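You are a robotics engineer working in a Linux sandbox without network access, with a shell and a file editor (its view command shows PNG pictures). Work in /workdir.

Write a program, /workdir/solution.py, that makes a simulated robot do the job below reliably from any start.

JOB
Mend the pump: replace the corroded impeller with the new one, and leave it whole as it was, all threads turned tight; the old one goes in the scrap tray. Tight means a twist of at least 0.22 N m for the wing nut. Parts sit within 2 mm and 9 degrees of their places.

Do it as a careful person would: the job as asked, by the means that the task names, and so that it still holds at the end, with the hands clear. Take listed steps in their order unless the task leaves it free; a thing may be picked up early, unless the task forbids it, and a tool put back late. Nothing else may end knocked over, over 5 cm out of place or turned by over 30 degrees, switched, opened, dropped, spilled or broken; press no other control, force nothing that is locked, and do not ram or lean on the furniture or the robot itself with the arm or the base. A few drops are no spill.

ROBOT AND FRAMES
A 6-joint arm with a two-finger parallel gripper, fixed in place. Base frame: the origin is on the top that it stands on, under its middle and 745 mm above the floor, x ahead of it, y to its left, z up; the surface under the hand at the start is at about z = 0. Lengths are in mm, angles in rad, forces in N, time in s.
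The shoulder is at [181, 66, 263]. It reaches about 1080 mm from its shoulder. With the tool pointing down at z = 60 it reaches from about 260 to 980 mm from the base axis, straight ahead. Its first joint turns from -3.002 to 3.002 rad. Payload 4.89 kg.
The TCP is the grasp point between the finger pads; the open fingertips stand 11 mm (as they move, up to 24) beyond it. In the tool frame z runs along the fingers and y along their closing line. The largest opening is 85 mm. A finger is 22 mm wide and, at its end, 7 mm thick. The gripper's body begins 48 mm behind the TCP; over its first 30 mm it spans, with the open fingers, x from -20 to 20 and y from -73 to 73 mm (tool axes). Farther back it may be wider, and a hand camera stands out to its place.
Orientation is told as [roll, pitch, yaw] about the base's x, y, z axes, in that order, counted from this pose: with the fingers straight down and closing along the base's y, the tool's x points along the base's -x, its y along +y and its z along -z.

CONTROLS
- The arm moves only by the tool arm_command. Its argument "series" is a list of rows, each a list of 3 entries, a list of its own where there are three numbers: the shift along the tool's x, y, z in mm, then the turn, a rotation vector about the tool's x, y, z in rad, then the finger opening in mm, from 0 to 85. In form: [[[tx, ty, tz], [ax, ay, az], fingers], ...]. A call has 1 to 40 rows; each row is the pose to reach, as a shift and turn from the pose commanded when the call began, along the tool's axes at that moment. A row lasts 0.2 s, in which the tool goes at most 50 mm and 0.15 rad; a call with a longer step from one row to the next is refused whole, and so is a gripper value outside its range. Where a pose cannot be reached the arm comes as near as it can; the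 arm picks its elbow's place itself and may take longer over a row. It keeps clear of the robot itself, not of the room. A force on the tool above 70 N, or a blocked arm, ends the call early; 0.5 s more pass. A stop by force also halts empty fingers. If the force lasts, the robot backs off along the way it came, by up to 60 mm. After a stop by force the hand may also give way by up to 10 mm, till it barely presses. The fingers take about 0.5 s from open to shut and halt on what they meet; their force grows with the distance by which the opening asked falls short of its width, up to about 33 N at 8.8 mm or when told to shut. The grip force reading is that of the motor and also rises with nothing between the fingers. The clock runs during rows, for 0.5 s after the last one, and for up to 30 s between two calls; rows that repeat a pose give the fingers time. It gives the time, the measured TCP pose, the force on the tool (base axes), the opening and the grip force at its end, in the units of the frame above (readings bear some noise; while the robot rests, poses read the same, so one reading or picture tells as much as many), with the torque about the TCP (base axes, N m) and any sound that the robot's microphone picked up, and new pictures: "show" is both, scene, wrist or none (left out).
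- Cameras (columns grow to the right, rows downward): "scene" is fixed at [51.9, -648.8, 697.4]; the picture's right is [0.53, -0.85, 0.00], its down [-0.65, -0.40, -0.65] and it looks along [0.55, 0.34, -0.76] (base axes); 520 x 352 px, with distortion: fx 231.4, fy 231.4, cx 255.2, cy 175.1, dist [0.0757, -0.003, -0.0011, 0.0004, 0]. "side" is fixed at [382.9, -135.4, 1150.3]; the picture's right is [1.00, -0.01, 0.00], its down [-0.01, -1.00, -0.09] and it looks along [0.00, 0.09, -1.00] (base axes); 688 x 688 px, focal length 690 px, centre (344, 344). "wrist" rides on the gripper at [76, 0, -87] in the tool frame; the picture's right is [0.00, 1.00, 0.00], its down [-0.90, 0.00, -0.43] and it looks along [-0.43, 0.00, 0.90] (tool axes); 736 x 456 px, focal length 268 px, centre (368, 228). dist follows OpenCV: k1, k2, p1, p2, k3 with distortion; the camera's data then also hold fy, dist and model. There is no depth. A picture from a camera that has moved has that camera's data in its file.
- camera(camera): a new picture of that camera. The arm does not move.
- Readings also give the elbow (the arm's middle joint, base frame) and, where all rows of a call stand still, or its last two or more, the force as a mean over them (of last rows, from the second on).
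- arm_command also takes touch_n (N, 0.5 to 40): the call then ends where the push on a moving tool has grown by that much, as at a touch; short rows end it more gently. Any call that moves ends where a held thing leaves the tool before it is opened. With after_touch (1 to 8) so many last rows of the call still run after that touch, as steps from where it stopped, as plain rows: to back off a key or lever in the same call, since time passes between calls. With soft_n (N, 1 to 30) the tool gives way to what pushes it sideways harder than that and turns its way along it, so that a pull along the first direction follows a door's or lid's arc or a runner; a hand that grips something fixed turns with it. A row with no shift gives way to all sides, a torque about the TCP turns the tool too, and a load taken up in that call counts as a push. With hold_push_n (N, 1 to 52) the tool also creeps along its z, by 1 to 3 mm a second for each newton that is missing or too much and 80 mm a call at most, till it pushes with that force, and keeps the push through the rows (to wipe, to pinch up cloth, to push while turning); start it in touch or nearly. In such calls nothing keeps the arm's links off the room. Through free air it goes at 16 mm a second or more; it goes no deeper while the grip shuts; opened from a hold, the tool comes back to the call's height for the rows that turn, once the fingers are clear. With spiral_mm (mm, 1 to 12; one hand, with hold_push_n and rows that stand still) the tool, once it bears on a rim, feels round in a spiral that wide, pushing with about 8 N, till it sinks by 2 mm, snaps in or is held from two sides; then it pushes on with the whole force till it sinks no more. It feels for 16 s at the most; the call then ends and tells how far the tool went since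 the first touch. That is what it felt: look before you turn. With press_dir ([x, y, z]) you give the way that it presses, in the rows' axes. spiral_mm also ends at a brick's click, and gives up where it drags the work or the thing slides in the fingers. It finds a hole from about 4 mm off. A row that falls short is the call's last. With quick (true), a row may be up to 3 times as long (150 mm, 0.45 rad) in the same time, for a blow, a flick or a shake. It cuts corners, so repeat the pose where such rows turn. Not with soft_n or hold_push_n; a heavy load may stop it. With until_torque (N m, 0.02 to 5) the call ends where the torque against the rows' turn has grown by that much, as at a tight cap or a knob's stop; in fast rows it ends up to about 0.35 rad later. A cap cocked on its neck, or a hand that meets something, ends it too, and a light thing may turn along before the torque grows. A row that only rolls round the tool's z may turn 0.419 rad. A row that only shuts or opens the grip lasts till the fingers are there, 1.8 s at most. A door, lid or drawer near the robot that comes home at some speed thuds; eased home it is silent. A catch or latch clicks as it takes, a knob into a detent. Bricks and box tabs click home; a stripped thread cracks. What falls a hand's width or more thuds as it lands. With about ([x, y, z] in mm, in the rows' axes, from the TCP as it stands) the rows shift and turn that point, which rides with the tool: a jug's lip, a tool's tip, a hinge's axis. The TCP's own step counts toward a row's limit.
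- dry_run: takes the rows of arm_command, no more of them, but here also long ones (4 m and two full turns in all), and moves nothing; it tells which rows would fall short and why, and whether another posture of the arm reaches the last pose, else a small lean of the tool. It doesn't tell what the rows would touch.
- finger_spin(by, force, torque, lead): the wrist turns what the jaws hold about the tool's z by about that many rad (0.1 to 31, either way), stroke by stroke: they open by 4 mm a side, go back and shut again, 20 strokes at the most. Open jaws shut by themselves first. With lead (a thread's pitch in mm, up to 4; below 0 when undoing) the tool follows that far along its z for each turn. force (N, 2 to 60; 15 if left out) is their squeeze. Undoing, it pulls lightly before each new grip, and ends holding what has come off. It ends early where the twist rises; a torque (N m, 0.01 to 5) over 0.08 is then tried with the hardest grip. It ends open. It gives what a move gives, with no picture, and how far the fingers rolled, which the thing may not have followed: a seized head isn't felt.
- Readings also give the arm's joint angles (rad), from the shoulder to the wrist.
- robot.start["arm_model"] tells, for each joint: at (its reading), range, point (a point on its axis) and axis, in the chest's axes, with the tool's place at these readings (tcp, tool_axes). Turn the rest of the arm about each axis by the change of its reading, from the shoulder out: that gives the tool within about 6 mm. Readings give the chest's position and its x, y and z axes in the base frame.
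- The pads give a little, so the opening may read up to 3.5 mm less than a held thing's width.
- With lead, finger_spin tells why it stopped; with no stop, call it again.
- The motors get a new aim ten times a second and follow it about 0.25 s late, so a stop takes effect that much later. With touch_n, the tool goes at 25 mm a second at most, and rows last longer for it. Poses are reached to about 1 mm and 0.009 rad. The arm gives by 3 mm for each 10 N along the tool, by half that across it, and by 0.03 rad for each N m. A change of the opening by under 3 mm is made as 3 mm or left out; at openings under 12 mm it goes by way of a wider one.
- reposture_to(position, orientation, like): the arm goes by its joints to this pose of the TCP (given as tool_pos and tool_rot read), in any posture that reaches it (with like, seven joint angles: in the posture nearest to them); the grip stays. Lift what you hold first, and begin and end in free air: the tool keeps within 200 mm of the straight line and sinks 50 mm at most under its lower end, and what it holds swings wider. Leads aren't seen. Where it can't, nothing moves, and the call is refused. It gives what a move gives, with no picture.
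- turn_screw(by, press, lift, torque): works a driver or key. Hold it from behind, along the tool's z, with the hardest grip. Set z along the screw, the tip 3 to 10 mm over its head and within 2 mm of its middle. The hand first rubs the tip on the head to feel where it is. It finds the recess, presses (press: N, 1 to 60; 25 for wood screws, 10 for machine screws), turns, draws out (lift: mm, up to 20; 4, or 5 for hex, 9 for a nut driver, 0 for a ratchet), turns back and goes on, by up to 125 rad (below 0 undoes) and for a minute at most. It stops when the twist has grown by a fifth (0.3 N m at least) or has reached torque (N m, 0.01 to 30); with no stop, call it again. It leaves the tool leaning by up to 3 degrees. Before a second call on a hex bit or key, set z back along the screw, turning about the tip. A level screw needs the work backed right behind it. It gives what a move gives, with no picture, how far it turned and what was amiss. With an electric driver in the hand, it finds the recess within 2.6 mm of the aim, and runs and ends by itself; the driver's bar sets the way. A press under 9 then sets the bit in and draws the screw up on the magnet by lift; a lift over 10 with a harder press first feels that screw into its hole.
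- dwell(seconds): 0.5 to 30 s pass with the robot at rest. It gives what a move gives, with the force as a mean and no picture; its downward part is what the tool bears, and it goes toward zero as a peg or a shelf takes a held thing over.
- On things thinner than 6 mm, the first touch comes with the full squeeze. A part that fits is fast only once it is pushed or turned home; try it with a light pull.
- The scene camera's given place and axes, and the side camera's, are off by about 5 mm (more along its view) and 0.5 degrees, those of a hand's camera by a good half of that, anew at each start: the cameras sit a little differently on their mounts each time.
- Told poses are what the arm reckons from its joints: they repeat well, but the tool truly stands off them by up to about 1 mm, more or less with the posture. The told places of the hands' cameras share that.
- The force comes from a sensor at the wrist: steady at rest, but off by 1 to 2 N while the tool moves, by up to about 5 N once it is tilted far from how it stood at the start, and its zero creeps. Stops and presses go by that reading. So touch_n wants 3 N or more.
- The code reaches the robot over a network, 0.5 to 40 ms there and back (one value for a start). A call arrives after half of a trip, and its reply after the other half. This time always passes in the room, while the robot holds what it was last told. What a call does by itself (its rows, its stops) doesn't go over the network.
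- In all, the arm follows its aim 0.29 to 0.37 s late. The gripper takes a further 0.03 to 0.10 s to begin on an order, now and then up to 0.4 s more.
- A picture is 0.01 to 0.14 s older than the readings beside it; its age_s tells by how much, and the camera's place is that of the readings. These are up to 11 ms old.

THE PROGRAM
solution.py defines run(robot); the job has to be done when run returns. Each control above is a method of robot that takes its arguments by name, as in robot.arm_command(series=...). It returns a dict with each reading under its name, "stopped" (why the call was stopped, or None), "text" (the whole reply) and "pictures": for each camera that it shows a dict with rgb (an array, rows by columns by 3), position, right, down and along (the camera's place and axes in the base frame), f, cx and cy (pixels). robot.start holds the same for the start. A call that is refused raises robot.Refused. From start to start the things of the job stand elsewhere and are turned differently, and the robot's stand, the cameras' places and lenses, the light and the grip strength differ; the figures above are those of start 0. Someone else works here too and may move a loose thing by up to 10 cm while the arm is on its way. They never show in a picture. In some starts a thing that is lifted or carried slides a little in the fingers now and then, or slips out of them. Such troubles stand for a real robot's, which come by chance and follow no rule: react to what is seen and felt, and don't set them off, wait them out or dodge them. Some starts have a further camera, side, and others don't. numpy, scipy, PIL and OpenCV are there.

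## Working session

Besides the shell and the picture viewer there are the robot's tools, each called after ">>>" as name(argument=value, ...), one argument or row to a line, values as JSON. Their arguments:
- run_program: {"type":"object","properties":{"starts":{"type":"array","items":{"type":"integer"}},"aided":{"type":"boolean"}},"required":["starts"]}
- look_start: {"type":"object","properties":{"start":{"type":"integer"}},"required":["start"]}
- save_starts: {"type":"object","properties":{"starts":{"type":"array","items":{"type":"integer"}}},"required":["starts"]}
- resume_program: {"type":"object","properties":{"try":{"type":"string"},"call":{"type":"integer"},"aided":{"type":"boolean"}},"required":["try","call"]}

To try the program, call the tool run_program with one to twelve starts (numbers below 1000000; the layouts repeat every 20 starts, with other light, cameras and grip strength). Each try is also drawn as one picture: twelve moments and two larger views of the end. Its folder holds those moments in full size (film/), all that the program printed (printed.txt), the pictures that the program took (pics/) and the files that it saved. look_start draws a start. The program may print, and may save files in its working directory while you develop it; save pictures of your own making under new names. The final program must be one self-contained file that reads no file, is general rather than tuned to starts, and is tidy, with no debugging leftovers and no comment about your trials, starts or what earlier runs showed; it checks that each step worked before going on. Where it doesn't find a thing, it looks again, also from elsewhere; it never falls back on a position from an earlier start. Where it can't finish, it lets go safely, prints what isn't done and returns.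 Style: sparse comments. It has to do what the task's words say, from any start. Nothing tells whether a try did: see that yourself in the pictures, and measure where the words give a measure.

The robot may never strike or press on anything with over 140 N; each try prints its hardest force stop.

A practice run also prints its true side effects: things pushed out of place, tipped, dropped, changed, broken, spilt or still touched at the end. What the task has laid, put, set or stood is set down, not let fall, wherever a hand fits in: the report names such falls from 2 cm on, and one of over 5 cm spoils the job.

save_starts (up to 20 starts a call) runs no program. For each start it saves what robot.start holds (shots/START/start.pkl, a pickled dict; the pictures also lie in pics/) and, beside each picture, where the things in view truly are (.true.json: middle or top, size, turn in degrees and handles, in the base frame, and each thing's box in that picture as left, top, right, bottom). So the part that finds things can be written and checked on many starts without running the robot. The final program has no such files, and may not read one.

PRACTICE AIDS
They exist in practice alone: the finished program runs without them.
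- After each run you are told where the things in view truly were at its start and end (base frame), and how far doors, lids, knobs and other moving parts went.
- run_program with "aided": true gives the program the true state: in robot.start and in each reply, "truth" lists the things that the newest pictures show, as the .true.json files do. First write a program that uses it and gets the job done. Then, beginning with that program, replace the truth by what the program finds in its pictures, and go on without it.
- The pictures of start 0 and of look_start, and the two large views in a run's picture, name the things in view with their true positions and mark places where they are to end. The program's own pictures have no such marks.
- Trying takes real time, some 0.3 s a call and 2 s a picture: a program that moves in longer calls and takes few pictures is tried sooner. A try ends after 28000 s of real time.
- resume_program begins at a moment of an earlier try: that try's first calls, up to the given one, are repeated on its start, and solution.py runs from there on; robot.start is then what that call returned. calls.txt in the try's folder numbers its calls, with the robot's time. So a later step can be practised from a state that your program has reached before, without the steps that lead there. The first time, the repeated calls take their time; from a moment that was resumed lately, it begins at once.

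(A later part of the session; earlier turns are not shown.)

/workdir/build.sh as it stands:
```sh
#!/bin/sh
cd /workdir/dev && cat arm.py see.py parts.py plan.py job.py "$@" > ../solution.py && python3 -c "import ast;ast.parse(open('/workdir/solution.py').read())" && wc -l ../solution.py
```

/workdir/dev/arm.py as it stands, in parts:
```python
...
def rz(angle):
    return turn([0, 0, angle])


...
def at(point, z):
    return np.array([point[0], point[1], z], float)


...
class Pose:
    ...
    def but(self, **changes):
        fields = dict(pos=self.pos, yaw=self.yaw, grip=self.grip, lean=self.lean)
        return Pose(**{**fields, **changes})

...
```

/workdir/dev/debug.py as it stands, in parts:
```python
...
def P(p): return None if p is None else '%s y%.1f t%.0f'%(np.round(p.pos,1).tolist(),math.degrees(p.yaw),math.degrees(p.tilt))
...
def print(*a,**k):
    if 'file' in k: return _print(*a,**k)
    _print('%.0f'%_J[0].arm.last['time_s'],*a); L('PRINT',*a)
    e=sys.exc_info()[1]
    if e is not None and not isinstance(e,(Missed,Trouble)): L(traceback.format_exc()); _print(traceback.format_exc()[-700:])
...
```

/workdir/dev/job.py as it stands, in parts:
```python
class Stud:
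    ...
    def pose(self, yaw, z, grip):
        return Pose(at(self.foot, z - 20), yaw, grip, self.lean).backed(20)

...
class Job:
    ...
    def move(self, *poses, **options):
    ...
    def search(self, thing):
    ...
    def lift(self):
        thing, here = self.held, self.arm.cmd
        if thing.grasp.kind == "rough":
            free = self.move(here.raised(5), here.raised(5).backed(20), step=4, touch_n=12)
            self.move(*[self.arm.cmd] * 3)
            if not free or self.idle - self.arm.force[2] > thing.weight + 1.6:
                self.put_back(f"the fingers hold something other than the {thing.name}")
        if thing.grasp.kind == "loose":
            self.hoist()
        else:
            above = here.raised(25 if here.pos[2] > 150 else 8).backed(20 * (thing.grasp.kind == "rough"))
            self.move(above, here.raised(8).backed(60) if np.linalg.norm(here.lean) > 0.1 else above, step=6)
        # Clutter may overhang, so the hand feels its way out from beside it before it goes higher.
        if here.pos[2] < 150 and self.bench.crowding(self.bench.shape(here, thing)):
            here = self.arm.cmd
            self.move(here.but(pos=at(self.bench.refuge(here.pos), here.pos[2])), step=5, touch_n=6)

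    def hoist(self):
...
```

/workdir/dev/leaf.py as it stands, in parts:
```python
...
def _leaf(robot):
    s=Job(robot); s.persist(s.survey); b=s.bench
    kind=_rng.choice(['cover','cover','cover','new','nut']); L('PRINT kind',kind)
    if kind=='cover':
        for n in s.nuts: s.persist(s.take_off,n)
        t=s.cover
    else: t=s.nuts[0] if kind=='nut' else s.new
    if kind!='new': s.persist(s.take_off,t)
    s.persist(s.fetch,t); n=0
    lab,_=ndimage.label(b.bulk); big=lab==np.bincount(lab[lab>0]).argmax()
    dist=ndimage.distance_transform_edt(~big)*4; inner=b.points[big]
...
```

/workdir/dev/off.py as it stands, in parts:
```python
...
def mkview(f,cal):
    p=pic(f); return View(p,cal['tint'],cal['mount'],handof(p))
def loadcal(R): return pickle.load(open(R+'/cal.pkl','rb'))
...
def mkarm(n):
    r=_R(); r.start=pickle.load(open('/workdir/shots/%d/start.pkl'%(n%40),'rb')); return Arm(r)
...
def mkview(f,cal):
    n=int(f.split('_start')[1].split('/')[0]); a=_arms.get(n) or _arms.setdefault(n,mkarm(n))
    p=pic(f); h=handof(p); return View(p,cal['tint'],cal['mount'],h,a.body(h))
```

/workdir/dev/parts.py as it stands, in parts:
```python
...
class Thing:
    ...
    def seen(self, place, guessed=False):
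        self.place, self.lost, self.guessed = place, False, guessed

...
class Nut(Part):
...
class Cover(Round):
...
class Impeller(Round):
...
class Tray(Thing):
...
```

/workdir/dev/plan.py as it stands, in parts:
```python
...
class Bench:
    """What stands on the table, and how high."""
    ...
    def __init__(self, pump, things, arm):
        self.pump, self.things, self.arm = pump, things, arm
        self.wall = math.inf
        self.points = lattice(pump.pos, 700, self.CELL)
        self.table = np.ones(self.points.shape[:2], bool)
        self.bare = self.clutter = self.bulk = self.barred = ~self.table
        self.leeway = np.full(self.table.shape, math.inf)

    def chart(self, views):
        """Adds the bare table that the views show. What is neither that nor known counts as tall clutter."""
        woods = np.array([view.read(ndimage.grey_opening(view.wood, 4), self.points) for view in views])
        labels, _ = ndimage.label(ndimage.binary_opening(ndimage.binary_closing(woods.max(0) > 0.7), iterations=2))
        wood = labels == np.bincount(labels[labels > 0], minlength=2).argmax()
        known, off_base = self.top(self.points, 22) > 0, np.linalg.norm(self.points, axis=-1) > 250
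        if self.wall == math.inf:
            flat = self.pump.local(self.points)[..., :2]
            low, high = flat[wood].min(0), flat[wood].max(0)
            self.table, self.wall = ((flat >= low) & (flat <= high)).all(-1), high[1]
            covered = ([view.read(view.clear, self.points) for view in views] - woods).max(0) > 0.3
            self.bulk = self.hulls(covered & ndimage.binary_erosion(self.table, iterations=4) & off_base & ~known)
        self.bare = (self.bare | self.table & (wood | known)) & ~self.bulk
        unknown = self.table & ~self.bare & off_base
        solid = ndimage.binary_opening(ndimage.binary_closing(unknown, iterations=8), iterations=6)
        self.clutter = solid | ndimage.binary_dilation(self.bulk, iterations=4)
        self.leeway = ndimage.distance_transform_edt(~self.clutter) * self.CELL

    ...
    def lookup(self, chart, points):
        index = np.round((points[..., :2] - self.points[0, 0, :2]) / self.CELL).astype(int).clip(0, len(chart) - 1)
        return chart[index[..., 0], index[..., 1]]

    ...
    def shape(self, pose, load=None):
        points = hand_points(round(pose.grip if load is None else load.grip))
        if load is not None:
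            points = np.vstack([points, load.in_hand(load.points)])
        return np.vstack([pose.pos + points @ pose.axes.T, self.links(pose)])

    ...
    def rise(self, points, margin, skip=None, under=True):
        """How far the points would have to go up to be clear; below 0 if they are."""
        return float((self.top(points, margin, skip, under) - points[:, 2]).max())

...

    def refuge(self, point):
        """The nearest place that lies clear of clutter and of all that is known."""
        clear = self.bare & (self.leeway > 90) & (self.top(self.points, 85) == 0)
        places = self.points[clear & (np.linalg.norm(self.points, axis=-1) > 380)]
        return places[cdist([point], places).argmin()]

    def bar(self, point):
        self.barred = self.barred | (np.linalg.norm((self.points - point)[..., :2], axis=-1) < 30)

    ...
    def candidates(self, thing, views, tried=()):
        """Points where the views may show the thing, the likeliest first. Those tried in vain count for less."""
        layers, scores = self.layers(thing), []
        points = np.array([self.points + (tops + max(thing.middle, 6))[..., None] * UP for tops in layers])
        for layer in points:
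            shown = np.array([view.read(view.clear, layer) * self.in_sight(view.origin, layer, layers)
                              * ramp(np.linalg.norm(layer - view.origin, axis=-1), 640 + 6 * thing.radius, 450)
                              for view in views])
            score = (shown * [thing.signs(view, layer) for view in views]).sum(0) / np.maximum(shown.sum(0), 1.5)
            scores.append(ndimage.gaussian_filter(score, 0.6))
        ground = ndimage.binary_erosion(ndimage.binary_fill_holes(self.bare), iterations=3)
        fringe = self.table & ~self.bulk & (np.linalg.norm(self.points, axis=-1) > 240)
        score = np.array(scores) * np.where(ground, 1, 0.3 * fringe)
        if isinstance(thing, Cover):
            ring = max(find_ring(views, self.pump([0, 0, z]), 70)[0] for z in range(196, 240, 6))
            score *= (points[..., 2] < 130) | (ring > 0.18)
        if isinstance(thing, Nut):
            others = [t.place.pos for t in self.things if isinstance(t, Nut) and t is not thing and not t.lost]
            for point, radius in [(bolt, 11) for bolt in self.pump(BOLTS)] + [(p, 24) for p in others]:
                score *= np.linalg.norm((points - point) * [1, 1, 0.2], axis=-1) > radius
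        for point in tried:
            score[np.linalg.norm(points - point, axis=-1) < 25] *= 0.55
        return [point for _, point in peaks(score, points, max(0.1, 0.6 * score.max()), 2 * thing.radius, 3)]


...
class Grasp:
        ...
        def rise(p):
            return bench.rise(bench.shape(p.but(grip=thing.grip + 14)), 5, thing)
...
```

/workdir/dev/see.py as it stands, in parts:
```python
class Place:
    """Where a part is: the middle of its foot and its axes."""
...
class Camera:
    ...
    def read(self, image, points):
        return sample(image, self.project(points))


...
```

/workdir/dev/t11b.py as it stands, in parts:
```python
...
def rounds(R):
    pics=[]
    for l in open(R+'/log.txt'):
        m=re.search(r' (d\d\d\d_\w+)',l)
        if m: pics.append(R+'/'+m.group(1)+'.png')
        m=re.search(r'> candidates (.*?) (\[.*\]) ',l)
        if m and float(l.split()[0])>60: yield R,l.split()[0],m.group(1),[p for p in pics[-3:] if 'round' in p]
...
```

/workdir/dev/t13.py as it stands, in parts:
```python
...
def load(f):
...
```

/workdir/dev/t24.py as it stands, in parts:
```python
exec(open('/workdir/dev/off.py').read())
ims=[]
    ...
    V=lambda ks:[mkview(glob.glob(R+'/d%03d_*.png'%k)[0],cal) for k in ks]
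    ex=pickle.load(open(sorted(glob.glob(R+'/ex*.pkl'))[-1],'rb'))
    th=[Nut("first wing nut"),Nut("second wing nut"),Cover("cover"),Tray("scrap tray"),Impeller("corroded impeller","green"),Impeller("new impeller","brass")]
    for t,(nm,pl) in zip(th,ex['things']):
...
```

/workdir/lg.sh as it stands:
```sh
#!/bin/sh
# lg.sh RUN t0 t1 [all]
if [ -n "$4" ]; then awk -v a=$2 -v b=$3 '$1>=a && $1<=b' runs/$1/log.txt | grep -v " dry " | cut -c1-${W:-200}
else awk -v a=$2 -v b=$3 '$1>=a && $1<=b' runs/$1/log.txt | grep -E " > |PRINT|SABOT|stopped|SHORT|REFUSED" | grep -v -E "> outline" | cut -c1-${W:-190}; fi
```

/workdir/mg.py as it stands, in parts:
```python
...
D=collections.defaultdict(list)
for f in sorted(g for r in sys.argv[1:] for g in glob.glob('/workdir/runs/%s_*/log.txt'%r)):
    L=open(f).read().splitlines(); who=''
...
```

View /workdir/v/a.png

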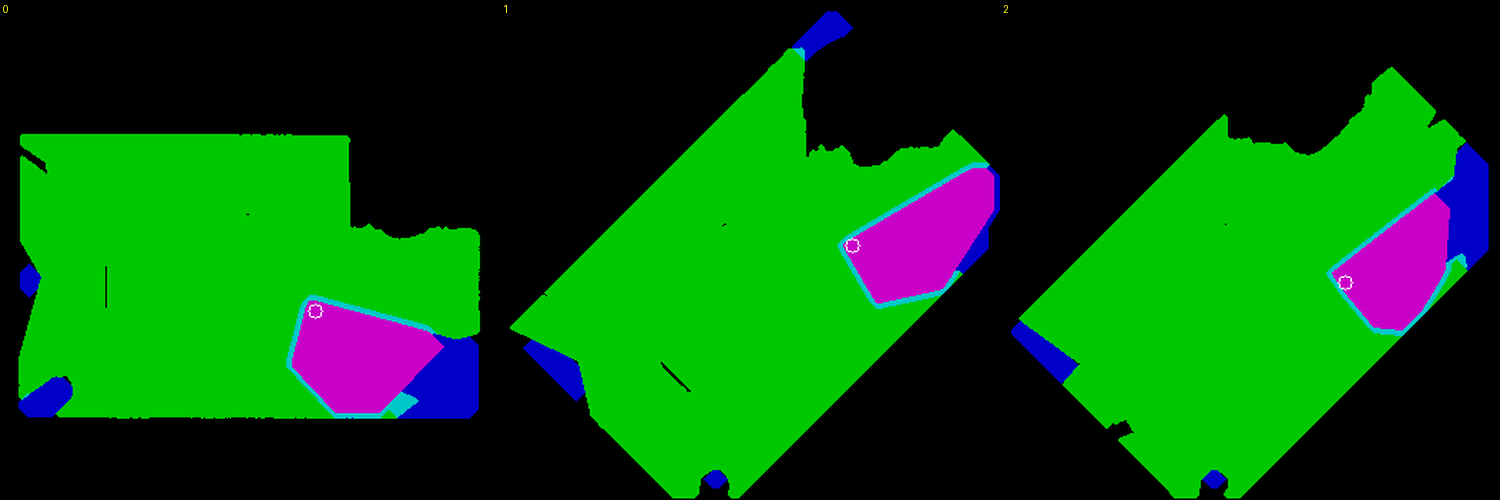

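```bash
cd /workdir && cp -r dev dev_bak7 && python3 - <<'E'
import sys; sys.path.insert(0,'/workdir/dev'); from ed import ed
ed('plan.py',
"        self.bare = self.clutter = self.bulk = self.barred = ~self.table\n",
"        self.wood = self.bare = self.clutter = self.bulk = self.barred = ~self.table\n",
"        self.bare = (self.bare | self.table & (wood | known)) & ~self.bulk\n",
"        self.wood = self.wood | self.table & (wood | known)\n        self.bare = self.wood & ~self.bulk\n",
"        ground = ndimage.binary_erosion(ndimage.binary_fill_holes(self.bare), iterations=3)\n",
"        ground = ndimage.binary_erosion(ndimage.binary_fill_holes(self.wood), iterations=3)\n",
("    def refuge(self, point):","    def bar(self"),
'''    def refuge(self, pose, load):
        """The pose shifted to the nearest place that lies clear of clutter, with nothing over the hand."""
        places = self.points[self.bare & (self.leeway > 90) & (np.linalg.norm(self.points, axis=-1) > 380)][::11]
        poses = (pose.but(pos=at(place, pose.pos[2])) for place in places[cdist([pose.pos], places).argsort()[0, :150]])
        return next((p for p in poses if self.rise(self.shape(p, load), 20, load, False) < 0), pose)

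''')
ed('job.py',
"""            here = self.arm.cmd
            self.move(here.but(pos=at(self.bench.refuge(here.pos), here.pos[2])), step=5, touch_n=6)
""","""            self.move(self.bench.refuge(self.arm.cmd, thing), step=5, touch_n=6)
""")
E
grep -n "def refuge" -A8 dev/plan.py; python3 dev/t24.py
cat > dev/t25.py <<'E'
exec(open('/workdir/dev/off.py').read())
import re
from multiprocessing import Pool
def one(R):
    out=[]
    try:
        cal=loadcal(R); n=int(R.split('start')[1]); arm=mkarm(n)
        exs=[pickle.load(open(f,'rb')) for f in sorted(glob.glob(R+'/ex*.pkl'))]
        if not exs: return out
        V=lambda tags:[mkview(R+'/'+t+'.png',cal) for t in tags]
        lines=open(R+'/log.txt').read().splitlines(); tags=[]; b=None; k=0
        th=[Nut("first wing nut"),Nut("second wing nut"),Cover("cover"),Tray("scrap tray"),Impeller("corroded impeller","green"),Impeller("new impeller","brass")]
        for l in lines:
            m=re.search(r'(d\d\d\d_look_round)',l)
            if m: tags.append(m.group(1))
            m=re.search(r'> candidates (.*?) (\[.*\])',l)
            if not m or not tags: continue
            t=float(l.split()[0]); ex=next((e for e in exs if e['t']>=t),exs[-1])
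            for q,(nm,pl) in zip(th,ex['things']):
                q.lost=True
                if pl is not None: q.seen(Place(*pl))
            vs=V(tags[-3:]); tags=[]
            if b is None: b=Bench(Place(cal['c'],rz(cal['yaw'])),th,arm); b.chart(vs); continue
            b.chart(vs); thing=next(q for q in th if q.name==m.group(1)); thing.lost=True
            c=b.candidates(thing,vs); k+=1
            out.append((R[-12:],t,thing.name,[(np.round(p).tolist(),bool(b.lookup(b.bulk,p))) for p in c],m.group(2)))
            if k>=6: break
    except Exception as e: out.append((R,0,'ERR '+repr(e),[],''))
    return out
with Pool(6) as P: res=sum(P.map(one,sorted(glob.glob('/workdir/runs/04[0-7]_*')+glob.glob('/workdir/runs/03[89]_*'))),[])
print(len(res))
for r in res:
    if any(f for _,f in r[3]) or 'ERR' in r[2]: print(r)
E
nproc; timeout 560 python3 dev/t25.py
```

```text
156:    def refuge(self, pose, load):
157-        """The pose shifted to the nearest place that lies clear of clutter, with nothing over the hand."""
158-        places = self.points[self.bare & (self.leeway > 90) & (np.linalg.norm(self.points, axis=-1) > 380)][::11]
159-        poses = (pose.but(pos=at(place, pose.pos[2])) for place in places[cdist([pose.pos], places).argsort()[0, :150]])
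160-        return next((p for p in poses if self.rise(self.shape(p, load), 20, load, False) < 0), pose)
161-
162-    def bar(self, point):
163-        self.barred = self.barred | (np.linalg.norm((self.points - point)[..., :2], axis=-1) < 30)
164-
bulk True bare False signs [0.89, 0.0, 0.78] [[333.0, -267.0, 9.0]]
bulk True bare False signs [0.76, 0.0, 0.78] [[82.0, -85.0, 9.0], [406.0, -389.0, 169.0], [330.0, -285.0, 25.0]]
bulk True bare False signs [0.74, 0.0, 0.69] [[554.0, -73.0, 19.0], [490.0, 99.0, 9.0]]
2
255
('s/038_start4', 808.5, 'first wing nut', [([344.0, -322.0, 169.0], False), ([292.0, 102.0, 9.0], True)], '[[344.0, -322.0, 169.0]]')
('/workdir/runs/041_start79', 0, "ERR FileNotFoundError(2, 'No such file or directory')", [], '')
('/042_start87', 838.9, 'first wing nut', [([534.0, -357.0, 9.0], False), ([346.0, -69.0, 9.0], True)], '[[534.0, -357.0, 9.0]]')
('/workdir/runs/044_start97', 0, "ERR FileNotFoundError(2, 'No such file or directory')", [], '')
('/workdir/runs/045_start97', 0, "ERR FileNotFoundError(2, 'No such file or directory')", [], '')
('047_start100', 230.8, 'first wing nut', [([554.0, -73.0, 19.0], False), ([490.0, 99.0, 9.0], True)], '[[554.0, -73.0, 19.0]]')
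('047_start100', 268.3, 'first wing nut', [([550.0, -73.0, 19.0], False), ([490.0, 99.0, 9.0], True)], '[[550.0, -93.0, 34.0], [406.0, 107.0, 9.0]]')
('047_start100', 338.9, 'first wing nut', [([394.0, 103.0, 9.0], False), ([490.0, 99.0, 9.0], True)], '[[394.0, 103.0, 9.0], [66.0, 99.0, 9.0], [310.0, 239.0, 9.0]]')
('047_start100', 694.3, 'first wing nut', [([490.0, 99.0, 9.0], True), ([398.0, 99.0, 9.0], False), ([314.0, 227.0, 9.0], False)], '[[270.0, 291.0, 9.0], [318.0, 215.0, 9.0], [522.0, 363.0, 9.0]]')
('047_start107', 414.8, 'first wing nut', [([354.0, -65.0, 9.0], True), ([82.0, -85.0, 9.0], False), ([406.0, -389.0, 169.0], False)], '[[82.0, -85.0, 9.0], [406.0, -389.0, 169.0], [330.0, -285.0, 25.0]]')
('047_start107', 495.7, 'first wing nut', [([354.0, -65.0, 9.0], True), ([82.0, -85.0, 9.0], False), ([406.0, -389.0, 169.0], False)], '[[378.0, -565.0, 9.0], [82.0, -85.0, 9.0], [334.0, -293.0, 55.0]]')
('047_start107', 570.1, 'first wing nut', [([86.0, -93.0, 9.0], False), ([354.0, -65.0, 9.0], True), ([90.0, -137.0, 9.0], False)], '[[90.0, -137.0, 9.0], [362.0, -345.0, 211.0], [106.0, 55.0, 9.0]]')
('047_start107', 859.7, 'first wing nut', [([30.0, -257.0, 9.0], False), ([78.0, -257.0, 9.0], False), ([354.0, -65.0, 9.0], True)], '[[30.0, -257.0, 9.0], [78.0, -257.0, 9.0], [78.0, -197.0, 9.0]]')
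('047_start110', 613.4, 'cover', [([448.0, -30.0, 27.0], True)], '[[428.0, -50.0, 27.0], [436.0, -386.0, 27.0]]')
('047_start116', 228.6, 'first wing nut', [([333.0, -267.0, 9.0], True)], '[[297.0, -195.0, 9.0], [353.0, -35.0, 9.0], [161.0, -515.0, 169.0]]')
('047_start116', 326.0, 'first wing nut', [([333.0, -267.0, 9.0], True), ([185.0, -659.0, 19.0], False)], '[[185.0, -659.0, 19.0]]')
('047_start116', 366.9, 'first wing nut', [([333.0, -267.0, 9.0], True), ([297.0, -195.0, 9.0], False), ([129.0, -67.0, 9.0], False)], '[[129.0, -71.0, 9.0], [133.0, -135.0, 9.0], [133.0, 17.0, 9.0]]')
('047_start116', 683.4, 'first wing nut', [([333.0, -267.0, 9.0], True), ([297.0, -195.0, 9.0], False)], '[[297.0, -195.0, 9.0], [317.0, -119.0, 9.0], [345.0, -59.0, 9.0]]')
('047_start116', 779.8, 'first wing nut', [([329.0, -267.0, 9.0], True), ([133.0, 17.0, 9.0], False), ([293.0, -195.0, 9.0], False)], '[[145.0, 117.0, 9.0], [133.0, -207.0, 9.0], [305.0, -151.0, 9.0]]')
('047_start117', 558.4, 'cover', [([343.0, -31.0, 27.0], True)], '[[363.0, -43.0, 27.0]]')
('047_start117', 737.4, 'cover', [([347.0, -15.0, 27.0], True)], '[[363.0, -43.0, 27.0], [527.0, -219.0, 27.0]]')
('/047_start85', 545.1, 'cover', [([552.0, -89.0, 27.0], True)], '[[588.0, -105.0, 27.0], [700.0, -305.0, 37.0]]')
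('/047_start85', 699.8, 'cover', [([556.0, -69.0, 27.0], True)], '[[600.0, -85.0, 27.0], [664.0, -281.0, 37.0]]')
('/047_start89', 594.9, 'cover', [([394.0, -22.0, 27.0], True)], '[[406.0, -66.0, 27.0], [498.0, -386.0, 37.0]]')
('/047_start89', 777.7, 'cover', [([342.0, -62.0, 27.0], True)], '[[310.0, -90.0, 27.0], [498.0, -386.0, 37.0], [350.0, -262.0, 43.0]]')
('/047_start91', 533.8, 'cover', [([480.0, 18.0, 27.0], True)], '[[516.0, -14.0, 27.0], [648.0, -286.0, 37.0]]')
('/047_start91', 716.3, 'cover', [([508.0, 10.0, 27.0], True)], '[[520.0, -10.0, 27.0], [616.0, -266.0, 27.0]]')
('/047_start95', 674.5, 'cover', [([480.0, -272.0, 27.0], True)], '[[452.0, -284.0, 27.0]]')
```

```bash
cd /workdir && sed -i "s/\['cover','cover','cover','new','nut'\]/['cover','nut','nut']/" dev/leaf.py && ./build.sh debug.py leaf.py
```

```text
2126 ../solution.py
```

>>> run_program(
  starts=[116,107,100,110,119,121,122,123,124,125,126,128],
  aided=true,
)

```text
start 116: the program ran to its end; ended at 732 s after 228 calls; force stops 0; side effects: none; picture: runs/048_start116/film.png
truly, at the start (base frame, mm): new impeller middle [166.0, -649.0, 13.0], turned -151.0 degrees; pump cover middle [147.0, -450.0, 176.0], turned -90.0 degrees; wing nut middle [162.0, -382.0, 171.0], turned -90.0 degrees; wing nut middle [162.0, -518.0, 171.0], turned -90.0 degrees; corroded impeller middle [162.0, -450.0, 165.0], turned -90.0 degrees; scrap tray inside top [265.0, -775.0, 4.0], turned -90.0 degrees
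truly, at the end (base frame, mm): new impeller middle [166.0, -649.0, 13.0], turned -151.0 degrees; pump cover middle [147.0, -450.0, 176.0], turned -90.0 degrees; wing nut middle [162.0, -382.0, 171.0], turned -90.0 degrees; wing nut middle [389.0, -562.0, 11.0], turned -71.0 degrees; corroded impeller middle [162.0, -450.0, 165.0], turned -90.0 degrees; scrap tray inside top [265.0, -775.0, 4.0], turned -90.0 degrees; scrap tray middle [265.0, -775.0, 14.0], turned -90.0 degrees
321 Trying again: the first wing nut slipped out
579 Trying again: the first wing nut slipped out
707 END nut 2

start 107: the program ran to its end; ended at 1151 s after 365 calls; force stops 0; side effects: none; picture: runs/048_start107/film.png
truly, at the start (base frame, mm): new impeller middle [505.0, -475.0, 13.0], turned -40.0 degrees; pump cover middle [351.0, -356.0, 176.0], turned -45.0 degrees; wing nut middle [314.0, -297.0, 171.0], turned -45.0 degrees; wing nut middle [410.0, -393.0, 171.0], turned -45.0 degrees; corroded impeller middle [362.0, -345.0, 165.0], turned -45.0 degrees; scrap tray inside top [665.0, -502.0, 4.0], turned -45.0 degrees
truly, at the end (base frame, mm): new impeller middle [505.0, -475.0, 13.0], turned -40.0 degrees; pump cover middle [591.0, -170.0, 26.0], turned -29.0 degrees; wing nut middle [490.0, -621.0, 11.0], turned -65.0 degrees; wing nut middle [603.0, -317.0, 11.0], turned -43.0 degrees; corroded impeller middle [362.0, -345.0, 165.0], turned -45.0 degrees; scrap tray inside top [665.0, -502.0, 4.0], turned -45.0 degrees
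997 Trying again: the cover wasn't where it had been seen
1125 END cover 4

start 100: the program ran to its end; ended at 847 s after 265 calls; force stops 0; side effects: none; picture: runs/048_start100/film.png
truly, at the start (base frame, mm): new impeller middle [560.0, -93.0, 13.0], turned 31.0 degrees; pump cover middle [387.0, -179.0, 176.0], turned -45.0 degrees; wing nut middle [349.0, -120.0, 171.0], turned -45.0 degrees; wing nut middle [445.0, -216.0, 171.0], turned -45.0 degrees; corroded impeller middle [397.0, -168.0, 165.0], turned -45.0 degrees; scrap tray inside top [643.0, -202.0, 4.0], turned 142.0 degrees
truly, at the end (base frame, mm): new impeller middle [560.0, -93.0, 13.0], turned 31.0 degrees; pump cover middle [387.0, -179.0, 176.0], turned -45.0 degrees; wing nut middle [349.0, -120.0, 171.0], turned -45.0 degrees; wing nut middle [674.0, -1.0, 11.0], turned -13.0 degrees; corroded impeller middle [397.0, -168.0, 165.0], turned -45.0 degrees; scrap tray inside top [643.0, -202.0, 4.0], turned 142.0 degrees; scrap tray middle [643.0, -202.0, 14.0], turned 142.0 degrees
469 Trying again: the first wing nut slipped out
824 END nut 3

start 110: the program ran to its end; ended at 1030 s after 363 calls; force stops 0; side effects: none; picture: runs/048_start110/film.png
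truly, at the start (base frame, mm): new impeller middle [408.0, -413.0, 13.0], turned -56.0 degrees; pump cover middle [281.0, -285.0, 176.0], turned -45.0 degrees; wing nut middle [243.0, -226.0, 171.0], turned -45.0 degrees; wing nut middle [339.0, -322.0, 171.0], turned -45.0 degrees; corroded impeller middle [291.0, -274.0, 165.0], turned -45.0 degrees; scrap tray inside top [566.0, -359.0, 4.0], turned 90.0 degrees
truly, at the end (base frame, mm): new impeller middle [408.0, -413.0, 13.0], turned -56.0 degrees; pump cover middle [502.0, -656.0, 26.0], turned -65.0 degrees; wing nut middle [560.0, -531.0, 11.0], turned -57.0 degrees; wing nut middle [428.0, -558.0, 11.0], turned -68.0 degrees; corroded impeller middle [291.0, -274.0, 165.0], turned -45.0 degrees; scrap tray inside top [566.0, -359.0, 4.0], turned 90.0 degrees; scrap tray middle [566.0, -359.0, 14.0], turned 90.0 degrees
271 Trying again: the second wing nut slipped out
558 Trying again: something is in the way of the cover
942 Trying again: something is in the way of the cover
1008 END cover 5

start 119: the program ran to its end; ended at 725 s after 245 calls; force stops 0; side effects: none; picture: runs/048_start119/film.png
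truly, at the start (base frame, mm): new impeller middle [476.0, -365.0, 13.0], turned 24.0 degrees; pump cover middle [351.0, -214.0, 176.0], turned -45.0 degrees; wing nut middle [314.0, -156.0, 171.0], turned -45.0 degrees; wing nut middle [410.0, -252.0, 171.0], turned -45.0 degrees; corroded impeller middle [362.0, -204.0, 165.0], turned -45.0 degrees; scrap tray inside top [665.0, -361.0, 4.0], turned -45.0 degrees
truly, at the end (base frame, mm): new impeller middle [476.0, -365.0, 13.0], turned 24.0 degrees; pump cover middle [351.0, -214.0, 176.0], turned -45.0 degrees; wing nut middle [314.0, -156.0, 171.0], turned -45.0 degrees; wing nut middle [583.0, -69.0, 11.0], turned -22.0 degrees; corroded impeller middle [362.0, -204.0, 165.0], turned -45.0 degrees; scrap tray inside top [665.0, -361.0, 4.0], turned -45.0 degrees; scrap tray middle [665.0, -361.0, 14.0], turned -45.0 degrees
702 END nut 3

start 121: the program ran to its end; ended at 815 s after 268 calls; force stops 0; side effects: none; picture: runs/048_start121/film.png
truly, at the start (base frame, mm): new impeller middle [460.0, -323.0, 13.0], turned 34.0 degrees; pump cover middle [316.0, -179.0, 176.0], turned -45.0 degrees; wing nut middle [279.0, -120.0, 171.0], turned -45.0 degrees; wing nut middle [375.0, -216.0, 171.0], turned -45.0 degrees; corroded impeller middle [327.0, -168.0, 165.0], turned -45.0 degrees; scrap tray inside top [629.0, -325.0, 4.0], turned -45.0 degrees; scrap tray middle [629.0, -325.0, 14.0], turned -45.0 degrees
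truly, at the end (base frame, mm): new impeller middle [460.0, -323.0, 13.0], turned 34.0 degrees; pump cover middle [316.0, -179.0, 176.0], turned -45.0 degrees; wing nut middle [279.0, -120.0, 171.0], turned -45.0 degrees; wing nut middle [555.0, -84.0, 11.0], turned -25.0 degrees; corroded impeller middle [327.0, -168.0, 165.0], turned -45.0 degrees; scrap tray inside top [629.0, -325.0, 4.0], turned -45.0 degrees; scrap tray middle [629.0, -325.0, 14.0], turned -45.0 degrees
563 Trying again: the way was blocked
792 END nut 4

start 122: the program ran to its end; ended at 943 s after 318 calls; force stops 0; side effects: none; picture: runs/048_start122/film.png
truly, at the start (base frame, mm): new impeller middle [618.0, -286.0, 13.0], turned 178.0 degrees; pump cover middle [351.0, -356.0, 176.0], turned -45.0 degrees; wing nut middle [314.0, -297.0, 171.0], turned -45.0 degrees; wing nut middle [410.0, -393.0, 171.0], turned -45.0 degrees; corroded impeller middle [362.0, -345.0, 165.0], turned -45.0 degrees; scrap tray inside top [665.0, -502.0, 4.0], turned -45.0 degrees
truly, at the end (base frame, mm): new impeller middle [618.0, -286.0, 13.0], turned 178.0 degrees; pump cover middle [572.0, -34.0, 26.0], turned 71.0 degrees; wing nut middle [531.0, -170.0, 11.0], turned -35.0 degrees; wing nut middle [474.0, -558.0, 11.0], turned -64.0 degrees; corroded impeller middle [362.0, -345.0, 165.0], turned -45.0 degrees; scrap tray inside top [665.0, -502.0, 4.0], turned -45.0 degrees
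531 Trying again: something is in the way of the cover
536 Trying again: something is in the way of the cover
541 Trying again: something is in the way of the cover
551 Trying again: something is in the way of the cover
557 Trying again: something is in the way of the cover
565 Trying again: something is in the way of the cover
570 Trying again: something is in the way of the cover
574 Trying again: the cover slipped out
721 Trying again: the cover wasn't where it had been seen
920 END cover 4

start 123: the program ran to its end; ended at 1364 s after 636 calls; force stops 0; side effects: none; picture: runs/048_start123/film.png
truly, at the start (base frame, mm): new impeller middle [410.0, -390.0, 13.0], turned -150.0 degrees; pump cover middle [245.0, -320.0, 176.0], turned -45.0 degrees; wing nut middle [208.0, -262.0, 171.0], turned -45.0 degrees; wing nut middle [304.0, -358.0, 171.0], turned -45.0 degrees; corroded impeller middle [256.0, -310.0, 165.0], turned -45.0 degrees; scrap tray inside top [559.0, -467.0, 4.0], turned -45.0 degrees; scrap tray middle [559.0, -467.0, 14.0], turned -45.0 degrees
truly, at the end (base frame, mm): new impeller middle [410.0, -390.0, 13.0], turned -150.0 degrees; pump cover middle [245.0, -320.0, 176.0], turned -45.0 degrees; wing nut middle [208.0, -262.0, 171.0], turned -45.0 degrees; wing nut middle [393.0, 28.0, 11.0], turned -48.0 degrees; corroded impeller middle [256.0, -310.0, 165.0], turned -45.0 degrees; scrap tray inside top [559.0, -467.0, 4.0], turned -45.0 degrees; bearing grease tin middle [909.0, -407.0, 55.0], turned -56.0 degrees; scrap tray middle [559.0, -467.0, 14.0], turned -45.0 degrees
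1344 FAIL nut 2 the first wing nut wasn't found
1344 END nut 2

start 124: the program ran to its end; ended at 948 s after 316 calls; force stops 0; side effects: none; picture: runs/048_start124/film.png
truly, at the start (base frame, mm): new impeller middle [473.0, -306.0, 13.0], turned -54.0 degrees; pump cover middle [281.0, -285.0, 176.0], turned -45.0 degrees; wing nut middle [243.0, -226.0, 171.0], turned -45.0 degrees; wing nut middle [339.0, -322.0, 171.0], turned -45.0 degrees; corroded impeller middle [291.0, -274.0, 165.0], turned -45.0 degrees; scrap tray inside top [594.0, -431.0, 4.0], turned -45.0 degrees
truly, at the end (base frame, mm): new impeller middle [473.0, -306.0, 13.0], turned -54.0 degrees; pump cover middle [595.0, -234.0, 26.0], turned -36.0 degrees; wing nut middle [483.0, -131.0, 11.0], turned -35.0 degrees; wing nut middle [404.0, -486.0, 11.0], turned -68.0 degrees; corroded impeller middle [291.0, -274.0, 165.0], turned -45.0 degrees; scrap tray inside top [594.0, -431.0, 4.0], turned -45.0 degrees; scrap tray middle [594.0, -431.0, 14.0], turned -45.0 degrees
924 END cover 4

start 125: the program ran to its end; ended at 788 s after 264 calls; force stops 0; side effects: none; picture: runs/048_start125/film.png
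truly, at the start (base frame, mm): new impeller middle [675.0, -307.0, 13.0], turned -150.0 degrees; pump cover middle [422.0, -356.0, 176.0], turned -45.0 degrees; wing nut middle [385.0, -297.0, 171.0], turned -45.0 degrees; wing nut middle [481.0, -393.0, 171.0], turned -45.0 degrees; corroded impeller middle [433.0, -345.0, 165.0], turned -45.0 degrees; scrap tray inside top [643.0, -502.0, 4.0], turned 25.0 degrees; pump leaflet middle [413.0, 54.0, 133.0], turned -24.0 degrees
truly, at the end (base frame, mm): new impeller middle [675.0, -307.0, 13.0], turned -150.0 degrees; pump cover middle [422.0, -356.0, 176.0], turned -45.0 degrees; wing nut middle [385.0, -297.0, 171.0], turned -45.0 degrees; wing nut middle [725.0, -163.0, 11.0], turned 155.0 degrees; corroded impeller middle [433.0, -345.0, 165.0], turned -45.0 degrees; scrap tray inside top [643.0, -502.0, 4.0], turned 25.0 degrees
558 Trying again: the first wing nut wasn't where it had been seen
629 Trying again: the first wing nut slipped out
762 END nut 2

start 126: the program ran to its end; ended at 677 s after 226 calls; force stops 0; side effects: none; picture: runs/048_start126/film.png
truly, at the start (base frame, mm): new impeller middle [463.0, -218.0, 13.0], turned -132.0 degrees; pump cover middle [281.0, -214.0, 176.0], turned -45.0 degrees; wing nut middle [243.0, -156.0, 171.0], turned -45.0 degrees; wing nut middle [339.0, -252.0, 171.0], turned -45.0 degrees; corroded impeller middle [291.0, -204.0, 165.0], turned -45.0 degrees; scrap tray inside top [537.0, -354.0, 4.0], turned 106.0 degrees
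truly, at the end (base frame, mm): new impeller middle [463.0, -218.0, 13.0], turned -132.0 degrees; pump cover middle [281.0, -214.0, 176.0], turned -45.0 degrees; wing nut middle [243.0, -156.0, 171.0], turned -45.0 degrees; wing nut middle [539.0, -91.0, 11.0], turned -27.0 degrees; corroded impeller middle [291.0, -204.0, 165.0], turned -45.0 degrees; scrap tray inside top [537.0, -354.0, 4.0], turned 106.0 degrees; scrap tray middle [537.0, -354.0, 14.0], turned 106.0 degrees
652 END nut 3

start 128: the program ran to its end; ended at 965 s after 326 calls; force stops 0; side effects: none; picture: runs/048_start128/film.png
truly, at the start (base frame, mm): new impeller middle [353.0, -374.0, 13.0], turned -135.0 degrees; pump cover middle [245.0, -250.0, 176.0], turned -45.0 degrees; wing nut middle [208.0, -191.0, 171.0], turned -45.0 degrees; wing nut middle [304.0, -287.0, 171.0], turned -45.0 degrees; corroded impeller middle [256.0, -239.0, 165.0], turned -45.0 degrees; scrap tray inside top [559.0, -396.0, 4.0], turned -45.0 degrees; scrap tray middle [559.0, -396.0, 14.0], turned -45.0 degrees
truly, at the end (base frame, mm): new impeller middle [353.0, -374.0, 13.0], turned -135.0 degrees; pump cover middle [599.0, -235.0, 26.0], turned -35.0 degrees; wing nut middle [392.0, -515.0, 11.0], turned -70.0 degrees; wing nut middle [496.0, -212.0, 11.0], turned -42.0 degrees; corroded impeller middle [256.0, -239.0, 165.0], turned -45.0 degrees; scrap tray inside top [559.0, -396.0, 4.0], turned -45.0 degrees; scrap tray middle [559.0, -396.0, 14.0], turned -45.0 degrees; bearing grease tin middle [909.0, -336.0, 55.0], turned -56.0 degrees
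454 Trying again: the cover slipped out
608 Trying again: the cover slipped out
830 Trying again: the cover slipped out
940 END cover 4
```

```bash
cd /workdir && grep -c RECOVERED runs/048_*/log.txt | tr '\n' ' '; W=215 ./lg.sh 048_start122 490 590 all | cut -c1-215 | head -70
```

```text
runs/048_start100/log.txt:3 runs/048_start107/log.txt:4 runs/048_start110/log.txt:5 runs/048_start116/log.txt:2 runs/048_start119/log.txt:3 runs/048_start121/log.txt:4 runs/048_start122/log.txt:4 runs/048_start123/log.txt:1 runs/048_start124/log.txt:4 runs/048_start125/log.txt:2 runs/048_start126/log.txt:3 runs/048_start128/log.txt:4  490.2 #144   > outline [0.179, -0.215, 0.001, 0.0, 0.0, 0.023] share 1.00
 490.2 #144   > refit cover [738.7, -352.7, 0.6] y-58.6 t0 TRUE [738.9, -352.3, 26.0] y-59.0 t0 0.1s
 490.2 #145 fetch/take 10 {'touch_n': 5} [739.0, -352.8, 79.6] [0.0, -0.0, -1.02] w 64.5 F [0.3, 0.5, 0.1] Tz 0.01    d031_take
 493.0 #145   > outline [0.035, 0.21, -0.001, -0.0, 0.0, 0.0] share 0.96
 493.0 #145   > refit cover [738.7, -352.5, 0.6] y-58.6 t0 TRUE [738.9, -352.3, 26.0] y-59.0 t0 0.1s
 493.0 #146 fetch/take 7 {'touch_n': 5} [739.0, -352.7, 54.6] [0.0, 0.0, -1.02] w 64.5 F [-0.5, 0.5, -0.2] Tz 0.04    d032_take
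 495.2 #146   > outline [0.209, -0.756, -0.001, -0.0, -0.0, 0.001] share 0.84
 495.2 #146   > refit cover [738.9, -352.2, 0.6] y-58.6 t0 TRUE [738.9, -352.3, 26.0] y-59.0 t0 0.1s
 495.2 #146   > grasp cover PLAIN  w 40 yaw -1.02 lean [0. 0. 0.]
 495.2 #147 take/close_on 2  [739.0, -352.8, 54.7] [0.0, 0.0, -1.02] w 64.5 F [-0.5, 0.3, -0.2] Tz 0.03    
 496.4 #148 take/close_on 3  [739.1, -352.0, 54.8] [0.0, 0.0, -1.02] w 40.0 F [0.15, 0.82, 0.2] Tz 0.06    
 497.9 #148   > hold cover in hand [-0.1 -0.  54.2] 0.0s
 497.9 #149 fetch/lift 3  [738.9, -352.1, 62.8] [0.0, 0.0, -1.02] w 40.0 F [0.5, 0.5, -4.5] Tz 0.0    
 499.1 #149 PRINT RECOVERED 1 in 136
 499.1 #151 run/_leaf 35  [578.2, -44.7, 336.6] [0.0, 0.0, 1.68] w 40.0 F [-0.3, -0.3, -4.4] Tz 0.01    
 506.8 #152 run/_leaf 40 {'touch_n': 8} [578.1, -45.2, 138.7] [0.0, 0.0, 1.68] w 40.0 F [0.5, 0.3, -4.4] Tz 0.02    
 515.5 #153 run/_leaf 17 {'touch_n': 8} [578.3, -45.4, 63.1] [-0.0, 0.0, 1.68] w 40.0 F [0.6, 0.6, -3.9] Tz 0.01 stopped in row 17: the force on the tool changed by as much as was ask   
 519.5 #154 run/_leaf 1  [578.4, -45.2, 92.7] [0.0, 0.0, 1.68] w 40.0 F [-0.1, 0.4, -4.5] Tz 0.02    
 520.3 #154   > spots cover [[750.0, -349.0, 0.0], [770.0, -305.0, 0.0], [570.0, -49.0, 0.0]] 0.2s
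 520.3 #156 park/set_down 35  [749.5, -349.3, 74.4] [0.0, 0.0, -0.64] w 39.5 F [0.3, -0.1, -5.4] Tz 0.02    
 528.6 #157 park/set_down 18 {'touch_n': 3} [749.9, -349.4, 70.0] [0.0, 0.0, -0.64] w 39.5 F [0.2, 0.4, -5.0] Tz 0.01 stopped in row 4: the force on the tool changed by as much as was aske   
 530.0 #158 park/set_down 1  [750.6, -348.7, 99.8] [0.0, 0.0, -0.64] w 39.5 F [0.3, 0.8, -4.9] Tz 0.0    
 530.8 #158 PRINT Trying again: something is in the way of the cover
 530.8 #158   > spots cover [[730.0, -221.0, 0.0], [490.0, -669.0, 0.0], [698.0, -189.0, 0.0]] 0.1s
 530.8 #160 park/set_down 10  [730.4, -221.0, 73.2] [-0.01, 0.0, -0.51] w 39.5 F [0.2, 0.3, -4.9] Tz 0.02    
 533.7 #161 park/set_down 18 {'touch_n': 3} [730.3, -221.3, 70.1] [-0.01, 0.0, -0.51] w 39.5 F [0.6, 0.5, -4.7] Tz 0.02 stopped in row 4: the force on the tool changed by as much as was aske   
 535.1 #162 park/set_down 1  [729.6, -220.6, 98.7] [0.01, -0.0, -0.51] w 39.5 F [0.4, 0.0, -4.8] Tz -0.01    
 535.9 #162 PRINT Trying again: something is in the way of the cover
 535.9 #162   > spots cover [[638.0, -137.0, 0.0], [490.0, -669.0, 0.0], [626.0, -93.0, 0.0]] 0.2s
 535.9 #164 park/set_down 10  [637.8, -137.7, 73.8] [-0.0, 0.0, -0.46] w 39.5 F [-0.3, 0.7, -4.7] Tz 0.03    
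 538.9 #165 park/set_down 18 {'touch_n': 3} [637.9, -137.9, 69.5] [-0.0, 0.0, -0.46] w 39.5 F [-0.1, 0.7, -3.0] Tz 0.02 stopped in row 5: the force on the tool changed by as much as was aske   
 540.4 #166 park/set_down 1  [637.7, -136.2, 98.9] [0.0, 0.0, -0.46] w 39.5 F [-0.1, 0.0, -4.9] Tz 0.01    
 541.2 #166 PRINT Trying again: something is in the way of the cover
 541.2 #166   > spots cover [[490.0, -669.0, 0.0], [570.0, -29.0, 0.0], [534.0, -57.0, 0.0]] 0.2s
 541.2 #168 park/set_down 34  [490.9, -669.1, 72.2] [0.0, -0.0, -1.16] w 39.5 F [0.2, 0.4, -5.7] Tz 0.02    
 549.1 #169 park/set_down 18 {'touch_n': 3} [490.9, -669.2, 69.8] [0.0, -0.0, -1.16] w 39.5 F [-0.1, 0.0, -4.6] Tz 0.03 stopped in row 4: the force on the tool changed by as much as was aske   
 550.4 #170 park/set_down 1  [489.5, -669.3, 99.1] [0.01, 0.0, -1.17] w 39.5 F [0.1, 0.7, -5.3] Tz 0.01    
 551.2 #170 PRINT Trying again: something is in the way of the cover
 551.2 #170   > spots cover [[362.0, -585.0, 0.0], [362.0, -633.0, 0.0], [314.0, -577.0, 0.0]] 0.2s
 551.2 #172 park/set_down 14  [362.6, -584.3, 74.8] [-0.0, 0.0, -1.3] w 39.5 F [-0.1, 0.4, -4.7] Tz 0.03    
 555.0 #173 park/set_down 18 {'touch_n': 3} [362.4, -585.1, 69.5] [-0.0, 0.0, -1.3] w 39.5 F [0.2, 0.5, -3.2] Tz 0.04 stopped in row 5: the force on the tool changed by as much as was aske   
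 556.6 #174 park/set_down 1  [362.4, -584.5, 99.6] [0.0, -0.0, -1.3] w 39.5 F [-0.2, -0.1, -4.8] Tz 0.01    
 557.4 #174 PRINT Trying again: something is in the way of the cover
 557.4 #174   > spots cover [[126.0, -385.0, 0.0], [158.0, -417.0, 0.0], [234.0, -501.0, 0.0]] 0.1s
 557.4 #176 park/set_down 22  [125.8, -385.0, 74.5] [0.0, 0.0, -1.75] w 39.5 F [0.0, 0.9, -5.0] Tz 0.02    
 562.8 #177 park/set_down 18 {'touch_n': 3} [126.1, -385.5, 69.7] [0.0, 0.0, -1.75] w 39.5 F [-0.2, -0.6, -5.5] Tz 0.02 stopped in row 5: the force on the tool changed by as much as was aske   
 564.2 #178 park/set_down 1  [126.0, -385.0, 99.0] [0.0, 0.0, -1.75] w 39.5 F [-0.1, 0.9, -4.8] Tz 0.0    
 565.1 #178 PRINT Trying again: something is in the way of the cover
 565.1 #178   > spots cover [[234.0, -501.0, 0.0], [186.0, -497.0, 0.0], [242.0, -553.0, 0.0]] 0.1s
 565.1 #180 park/set_down 11  [233.8, -501.6, 73.4] [-0.0, 0.0, -1.5] w 39.5 F [0.5, 0.0, -4.5] Tz 0.03    
 568.2 #181 park/set_down 18 {'touch_n': 3} [233.9, -501.7, 69.9] [-0.0, 0.0, -1.5] w 39.5 F [0.6, 0.6, -4.7] Tz 0.02 stopped in row 4: the force on the tool changed by as much as was aske   
 569.6 #182 park/set_down 1  [233.9, -500.7, 98.9] [0.0, 0.0, -1.48] w 39.5 F [0.3, 0.5, -5.4] Tz 0.0    
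 570.5 #182 PRINT Trying again: something is in the way of the cover
 570.5 #182   > spots cover [[542.0, -57.0, 0.0], [574.0, -25.0, 0.0], [418.0, -137.0, 0.0]] 0.1s
 570.5 #184 park/set_down 34  [333.5, -356.5, 252.0] [-0.04, -0.02, -1.12] w 0.0 F [0.0, 0.3, -0.3] Tz 0.02 stopped in row 14: the held thing left the tool; the commanded pose is   
 574.1 #185 park/set_down 0 {'seconds': 2} [332.8, -357.1, 251.3] [-0.03, -0.02, -1.12] w 0.0 F [0.53, 0.69, 0.39] Tz 0.02  thud  
 574.1 #185 PRINT Trying again: the cover slipped out
 574.1 #187 sweeps/look_round 20  [361.5, -334.3, 330.1] [-0.0, -0.0, 0.67] w 85.3 F [0.15, 1.0, -0.5] Tz 0.02    d033_look_round
 581.3 #189 sweeps/look_round 20  [345.7, -395.6, 330.3] [0.0, -0.0, -1.23] w 85.3 F [0.46, 0.75, 0.12] Tz 0.02    d034_look_round
 586.1 #191 sweeps/look_round 20  [292.1, -359.5, 329.6] [-0.0, 0.0, -3.12] w 85.3 F [0.24, 1.02, -0.18] Tz 0.02    d035_look_round
```

```bash
cd /workdir && W=215 ./lg.sh 048_start110 535 575 all | cut -c1-215 | head -30; grep -n "SABOT\|candidates" runs/048_start123/log.txt | cut -c1-170 | head
```

```text
 535.1 #172 fetch/take 2 {'touch_n': 8} [385.4, -94.6, 118.7] [0.0, -0.26, 1.05] w 60.5 F [-0.76, -0.8, -0.6] Tz -0.01    d039_take
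 536.1 #172   > outline [0.147, 0.088, -0.001, 0.0, 0.0, 0.023] share 0.91
 536.1 #172   > refit cover [395.1, -77.1, 0.2] y122.2 t0 TRUE [394.3, -76.9, 26.0] y122.0 t0 0.1s
 536.1 #173 fetch/take 11 {'touch_n': 5} [390.1, -85.8, 80.6] [0.0, -0.26, 1.05] w 60.5 F [-0.5, -0.8, -0.5] Tz 0.0    d040_take
 539.1 #174 fetch/take 7 {'touch_n': 5} [393.6, -80.2, 56.6] [0.0, -0.26, 1.05] w 60.5 F [-0.7, -0.7, -0.4] Tz 0.0    d041_take
 541.2 #174   > grasp cover FIRM  w 40 yaw 1.05 lean [ 0.23 -0.13  0.  ]
 541.2 #175 take/close_on 2  [393.5, -80.2, 56.6] [0.0, -0.26, 1.05] w 60.5 F [-0.8, -0.4, -0.6] Tz 0.0    
 542.3 #176 take/close_on 3  [393.1, -80.2, 56.4] [0.0, -0.26, 1.05] w 40.0 F [-1.38, -0.76, 1.54] Tz -0.01    
 543.7 #176   > hold cover in hand [10.9  0.  55.3] 0.0s
 543.7 #177 fetch/lift 12  [385.7, -93.1, 122.6] [0.0, -0.26, 1.05] w 40.0 F [-0.4, -0.5, -5.8] Tz -0.03    
 546.7 #178 fetch/lift 9 {'touch_n': 6} [375.8, -134.1, 121.9] [0.0, -0.26, 1.05] w 40.0 F [-0.5, -0.6, -5.5] Tz 0.0    
 549.1 #178   > spots cover [[604.0, -162.0, 0.0], [604.0, -210.0, 0.0], [560.0, -178.0, 0.0]] 0.2s
 549.1 #180 park/set_down 20  [609.7, -164.9, 94.0] [0.0, 0.08, -0.52] w 40.0 F [-0.4, 0.5, -4.2] Tz 0.02    
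 555.0 #181 park/set_down 18 {'touch_n': 3} [609.5, -165.2, 85.3] [0.0, 0.08, -0.52] w 39.6 F [-0.3, 0.6, -4.7] Tz 0.01 stopped in row 7: the force on the tool changed by as much as was aske   
 556.9 #182 park/set_down 1  [609.9, -165.1, 118.9] [-0.0, 0.09, -0.54] w 39.6 F [-0.4, 0.6, -4.9] Tz 0.01    
 557.7 #182 PRINT Trying again: something is in the way of the cover
 557.7 #182   > spots cover [[748.0, -314.0, 0.0], [724.0, -354.0, 0.0], [760.0, -270.0, 0.0]] 0.1s
 557.7 #184 park/set_down 14  [744.4, -311.9, 76.2] [0.0, -0.26, -0.61] w 39.2 F [0.2, -1.3, -5.2] Tz 0.04    
 562.4 #185 park/set_down 18 {'touch_n': 3} [744.9, -312.4, 61.1] [0.0, -0.26, -0.61] w 39.2 F [0.7, -1.3, -4.7] Tz 0.02 stopped in row 10: the force on the tool changed by as much as was ask   
 564.9 #186 set_down/release 3  [744.9, -312.4, 61.1] [0.0, -0.26, -0.61] w 58.0 F [0.5, -1.36, -1.4] Tz 0.04    
 566.3 #187 park/set_down 6  [737.8, -307.0, 95.2] [0.0, -0.26, -0.61] w 58.0 F [0.3, -1.3, -0.9] Tz 0.03    
 568.1 #189 sweeps/look_round 26  [715.0, -337.3, 330.4] [0.01, 0.0, -2.5] w 85.1 F [-0.07, 0.21, -0.04] Tz 0.02    d042_look_round
 574.0 #191 sweeps/look_round 20  [780.3, -336.1, 329.6] [0.0, 0.0, -0.6] w 85.1 F [-0.55, 0.15, 0.07] Tz 0.01    d043_look_round
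15:  34.4 #18   > candidates scrap tray [[556.0, -466.0, 20.0]] 2.5s
17:  34.4 #18   > candidates new impeller [[416.0, -390.0, 6.0]] 2.1s
70: 203.0 #59 SABOTAGE first wing nut at [341. -13.  39.] 0 0
80: 232.7 #71   > candidates first wing nut [[340.0, -18.0, 9.0]] 2.3s
93: 278.6 #85   > candidates first wing nut [[340.0, -18.0, 9.0], [60.0, -222.0, 9.0]] 2.5s
127: 375.2 #117   > candidates first wing nut [[492.0, -246.0, 9.0]] 1.9s
155: 439.2 #136 SABOTAGE first wing nut at [393.  27.  39.] 0 0
164: 466.3 #145   > candidates first wing nut [[392.0, 30.0, 9.0]] 0.8s
167: 472.1 #149   > candidates first wing nut [[392.0, 30.0, 9.0]] 0.9s
172: 490.2 #157   > candidates first wing nut [[108.0, -82.0, 9.0], [104.0, -178.0, 9.0], [112.0, 66.0, 9.0]] 2.1s
```

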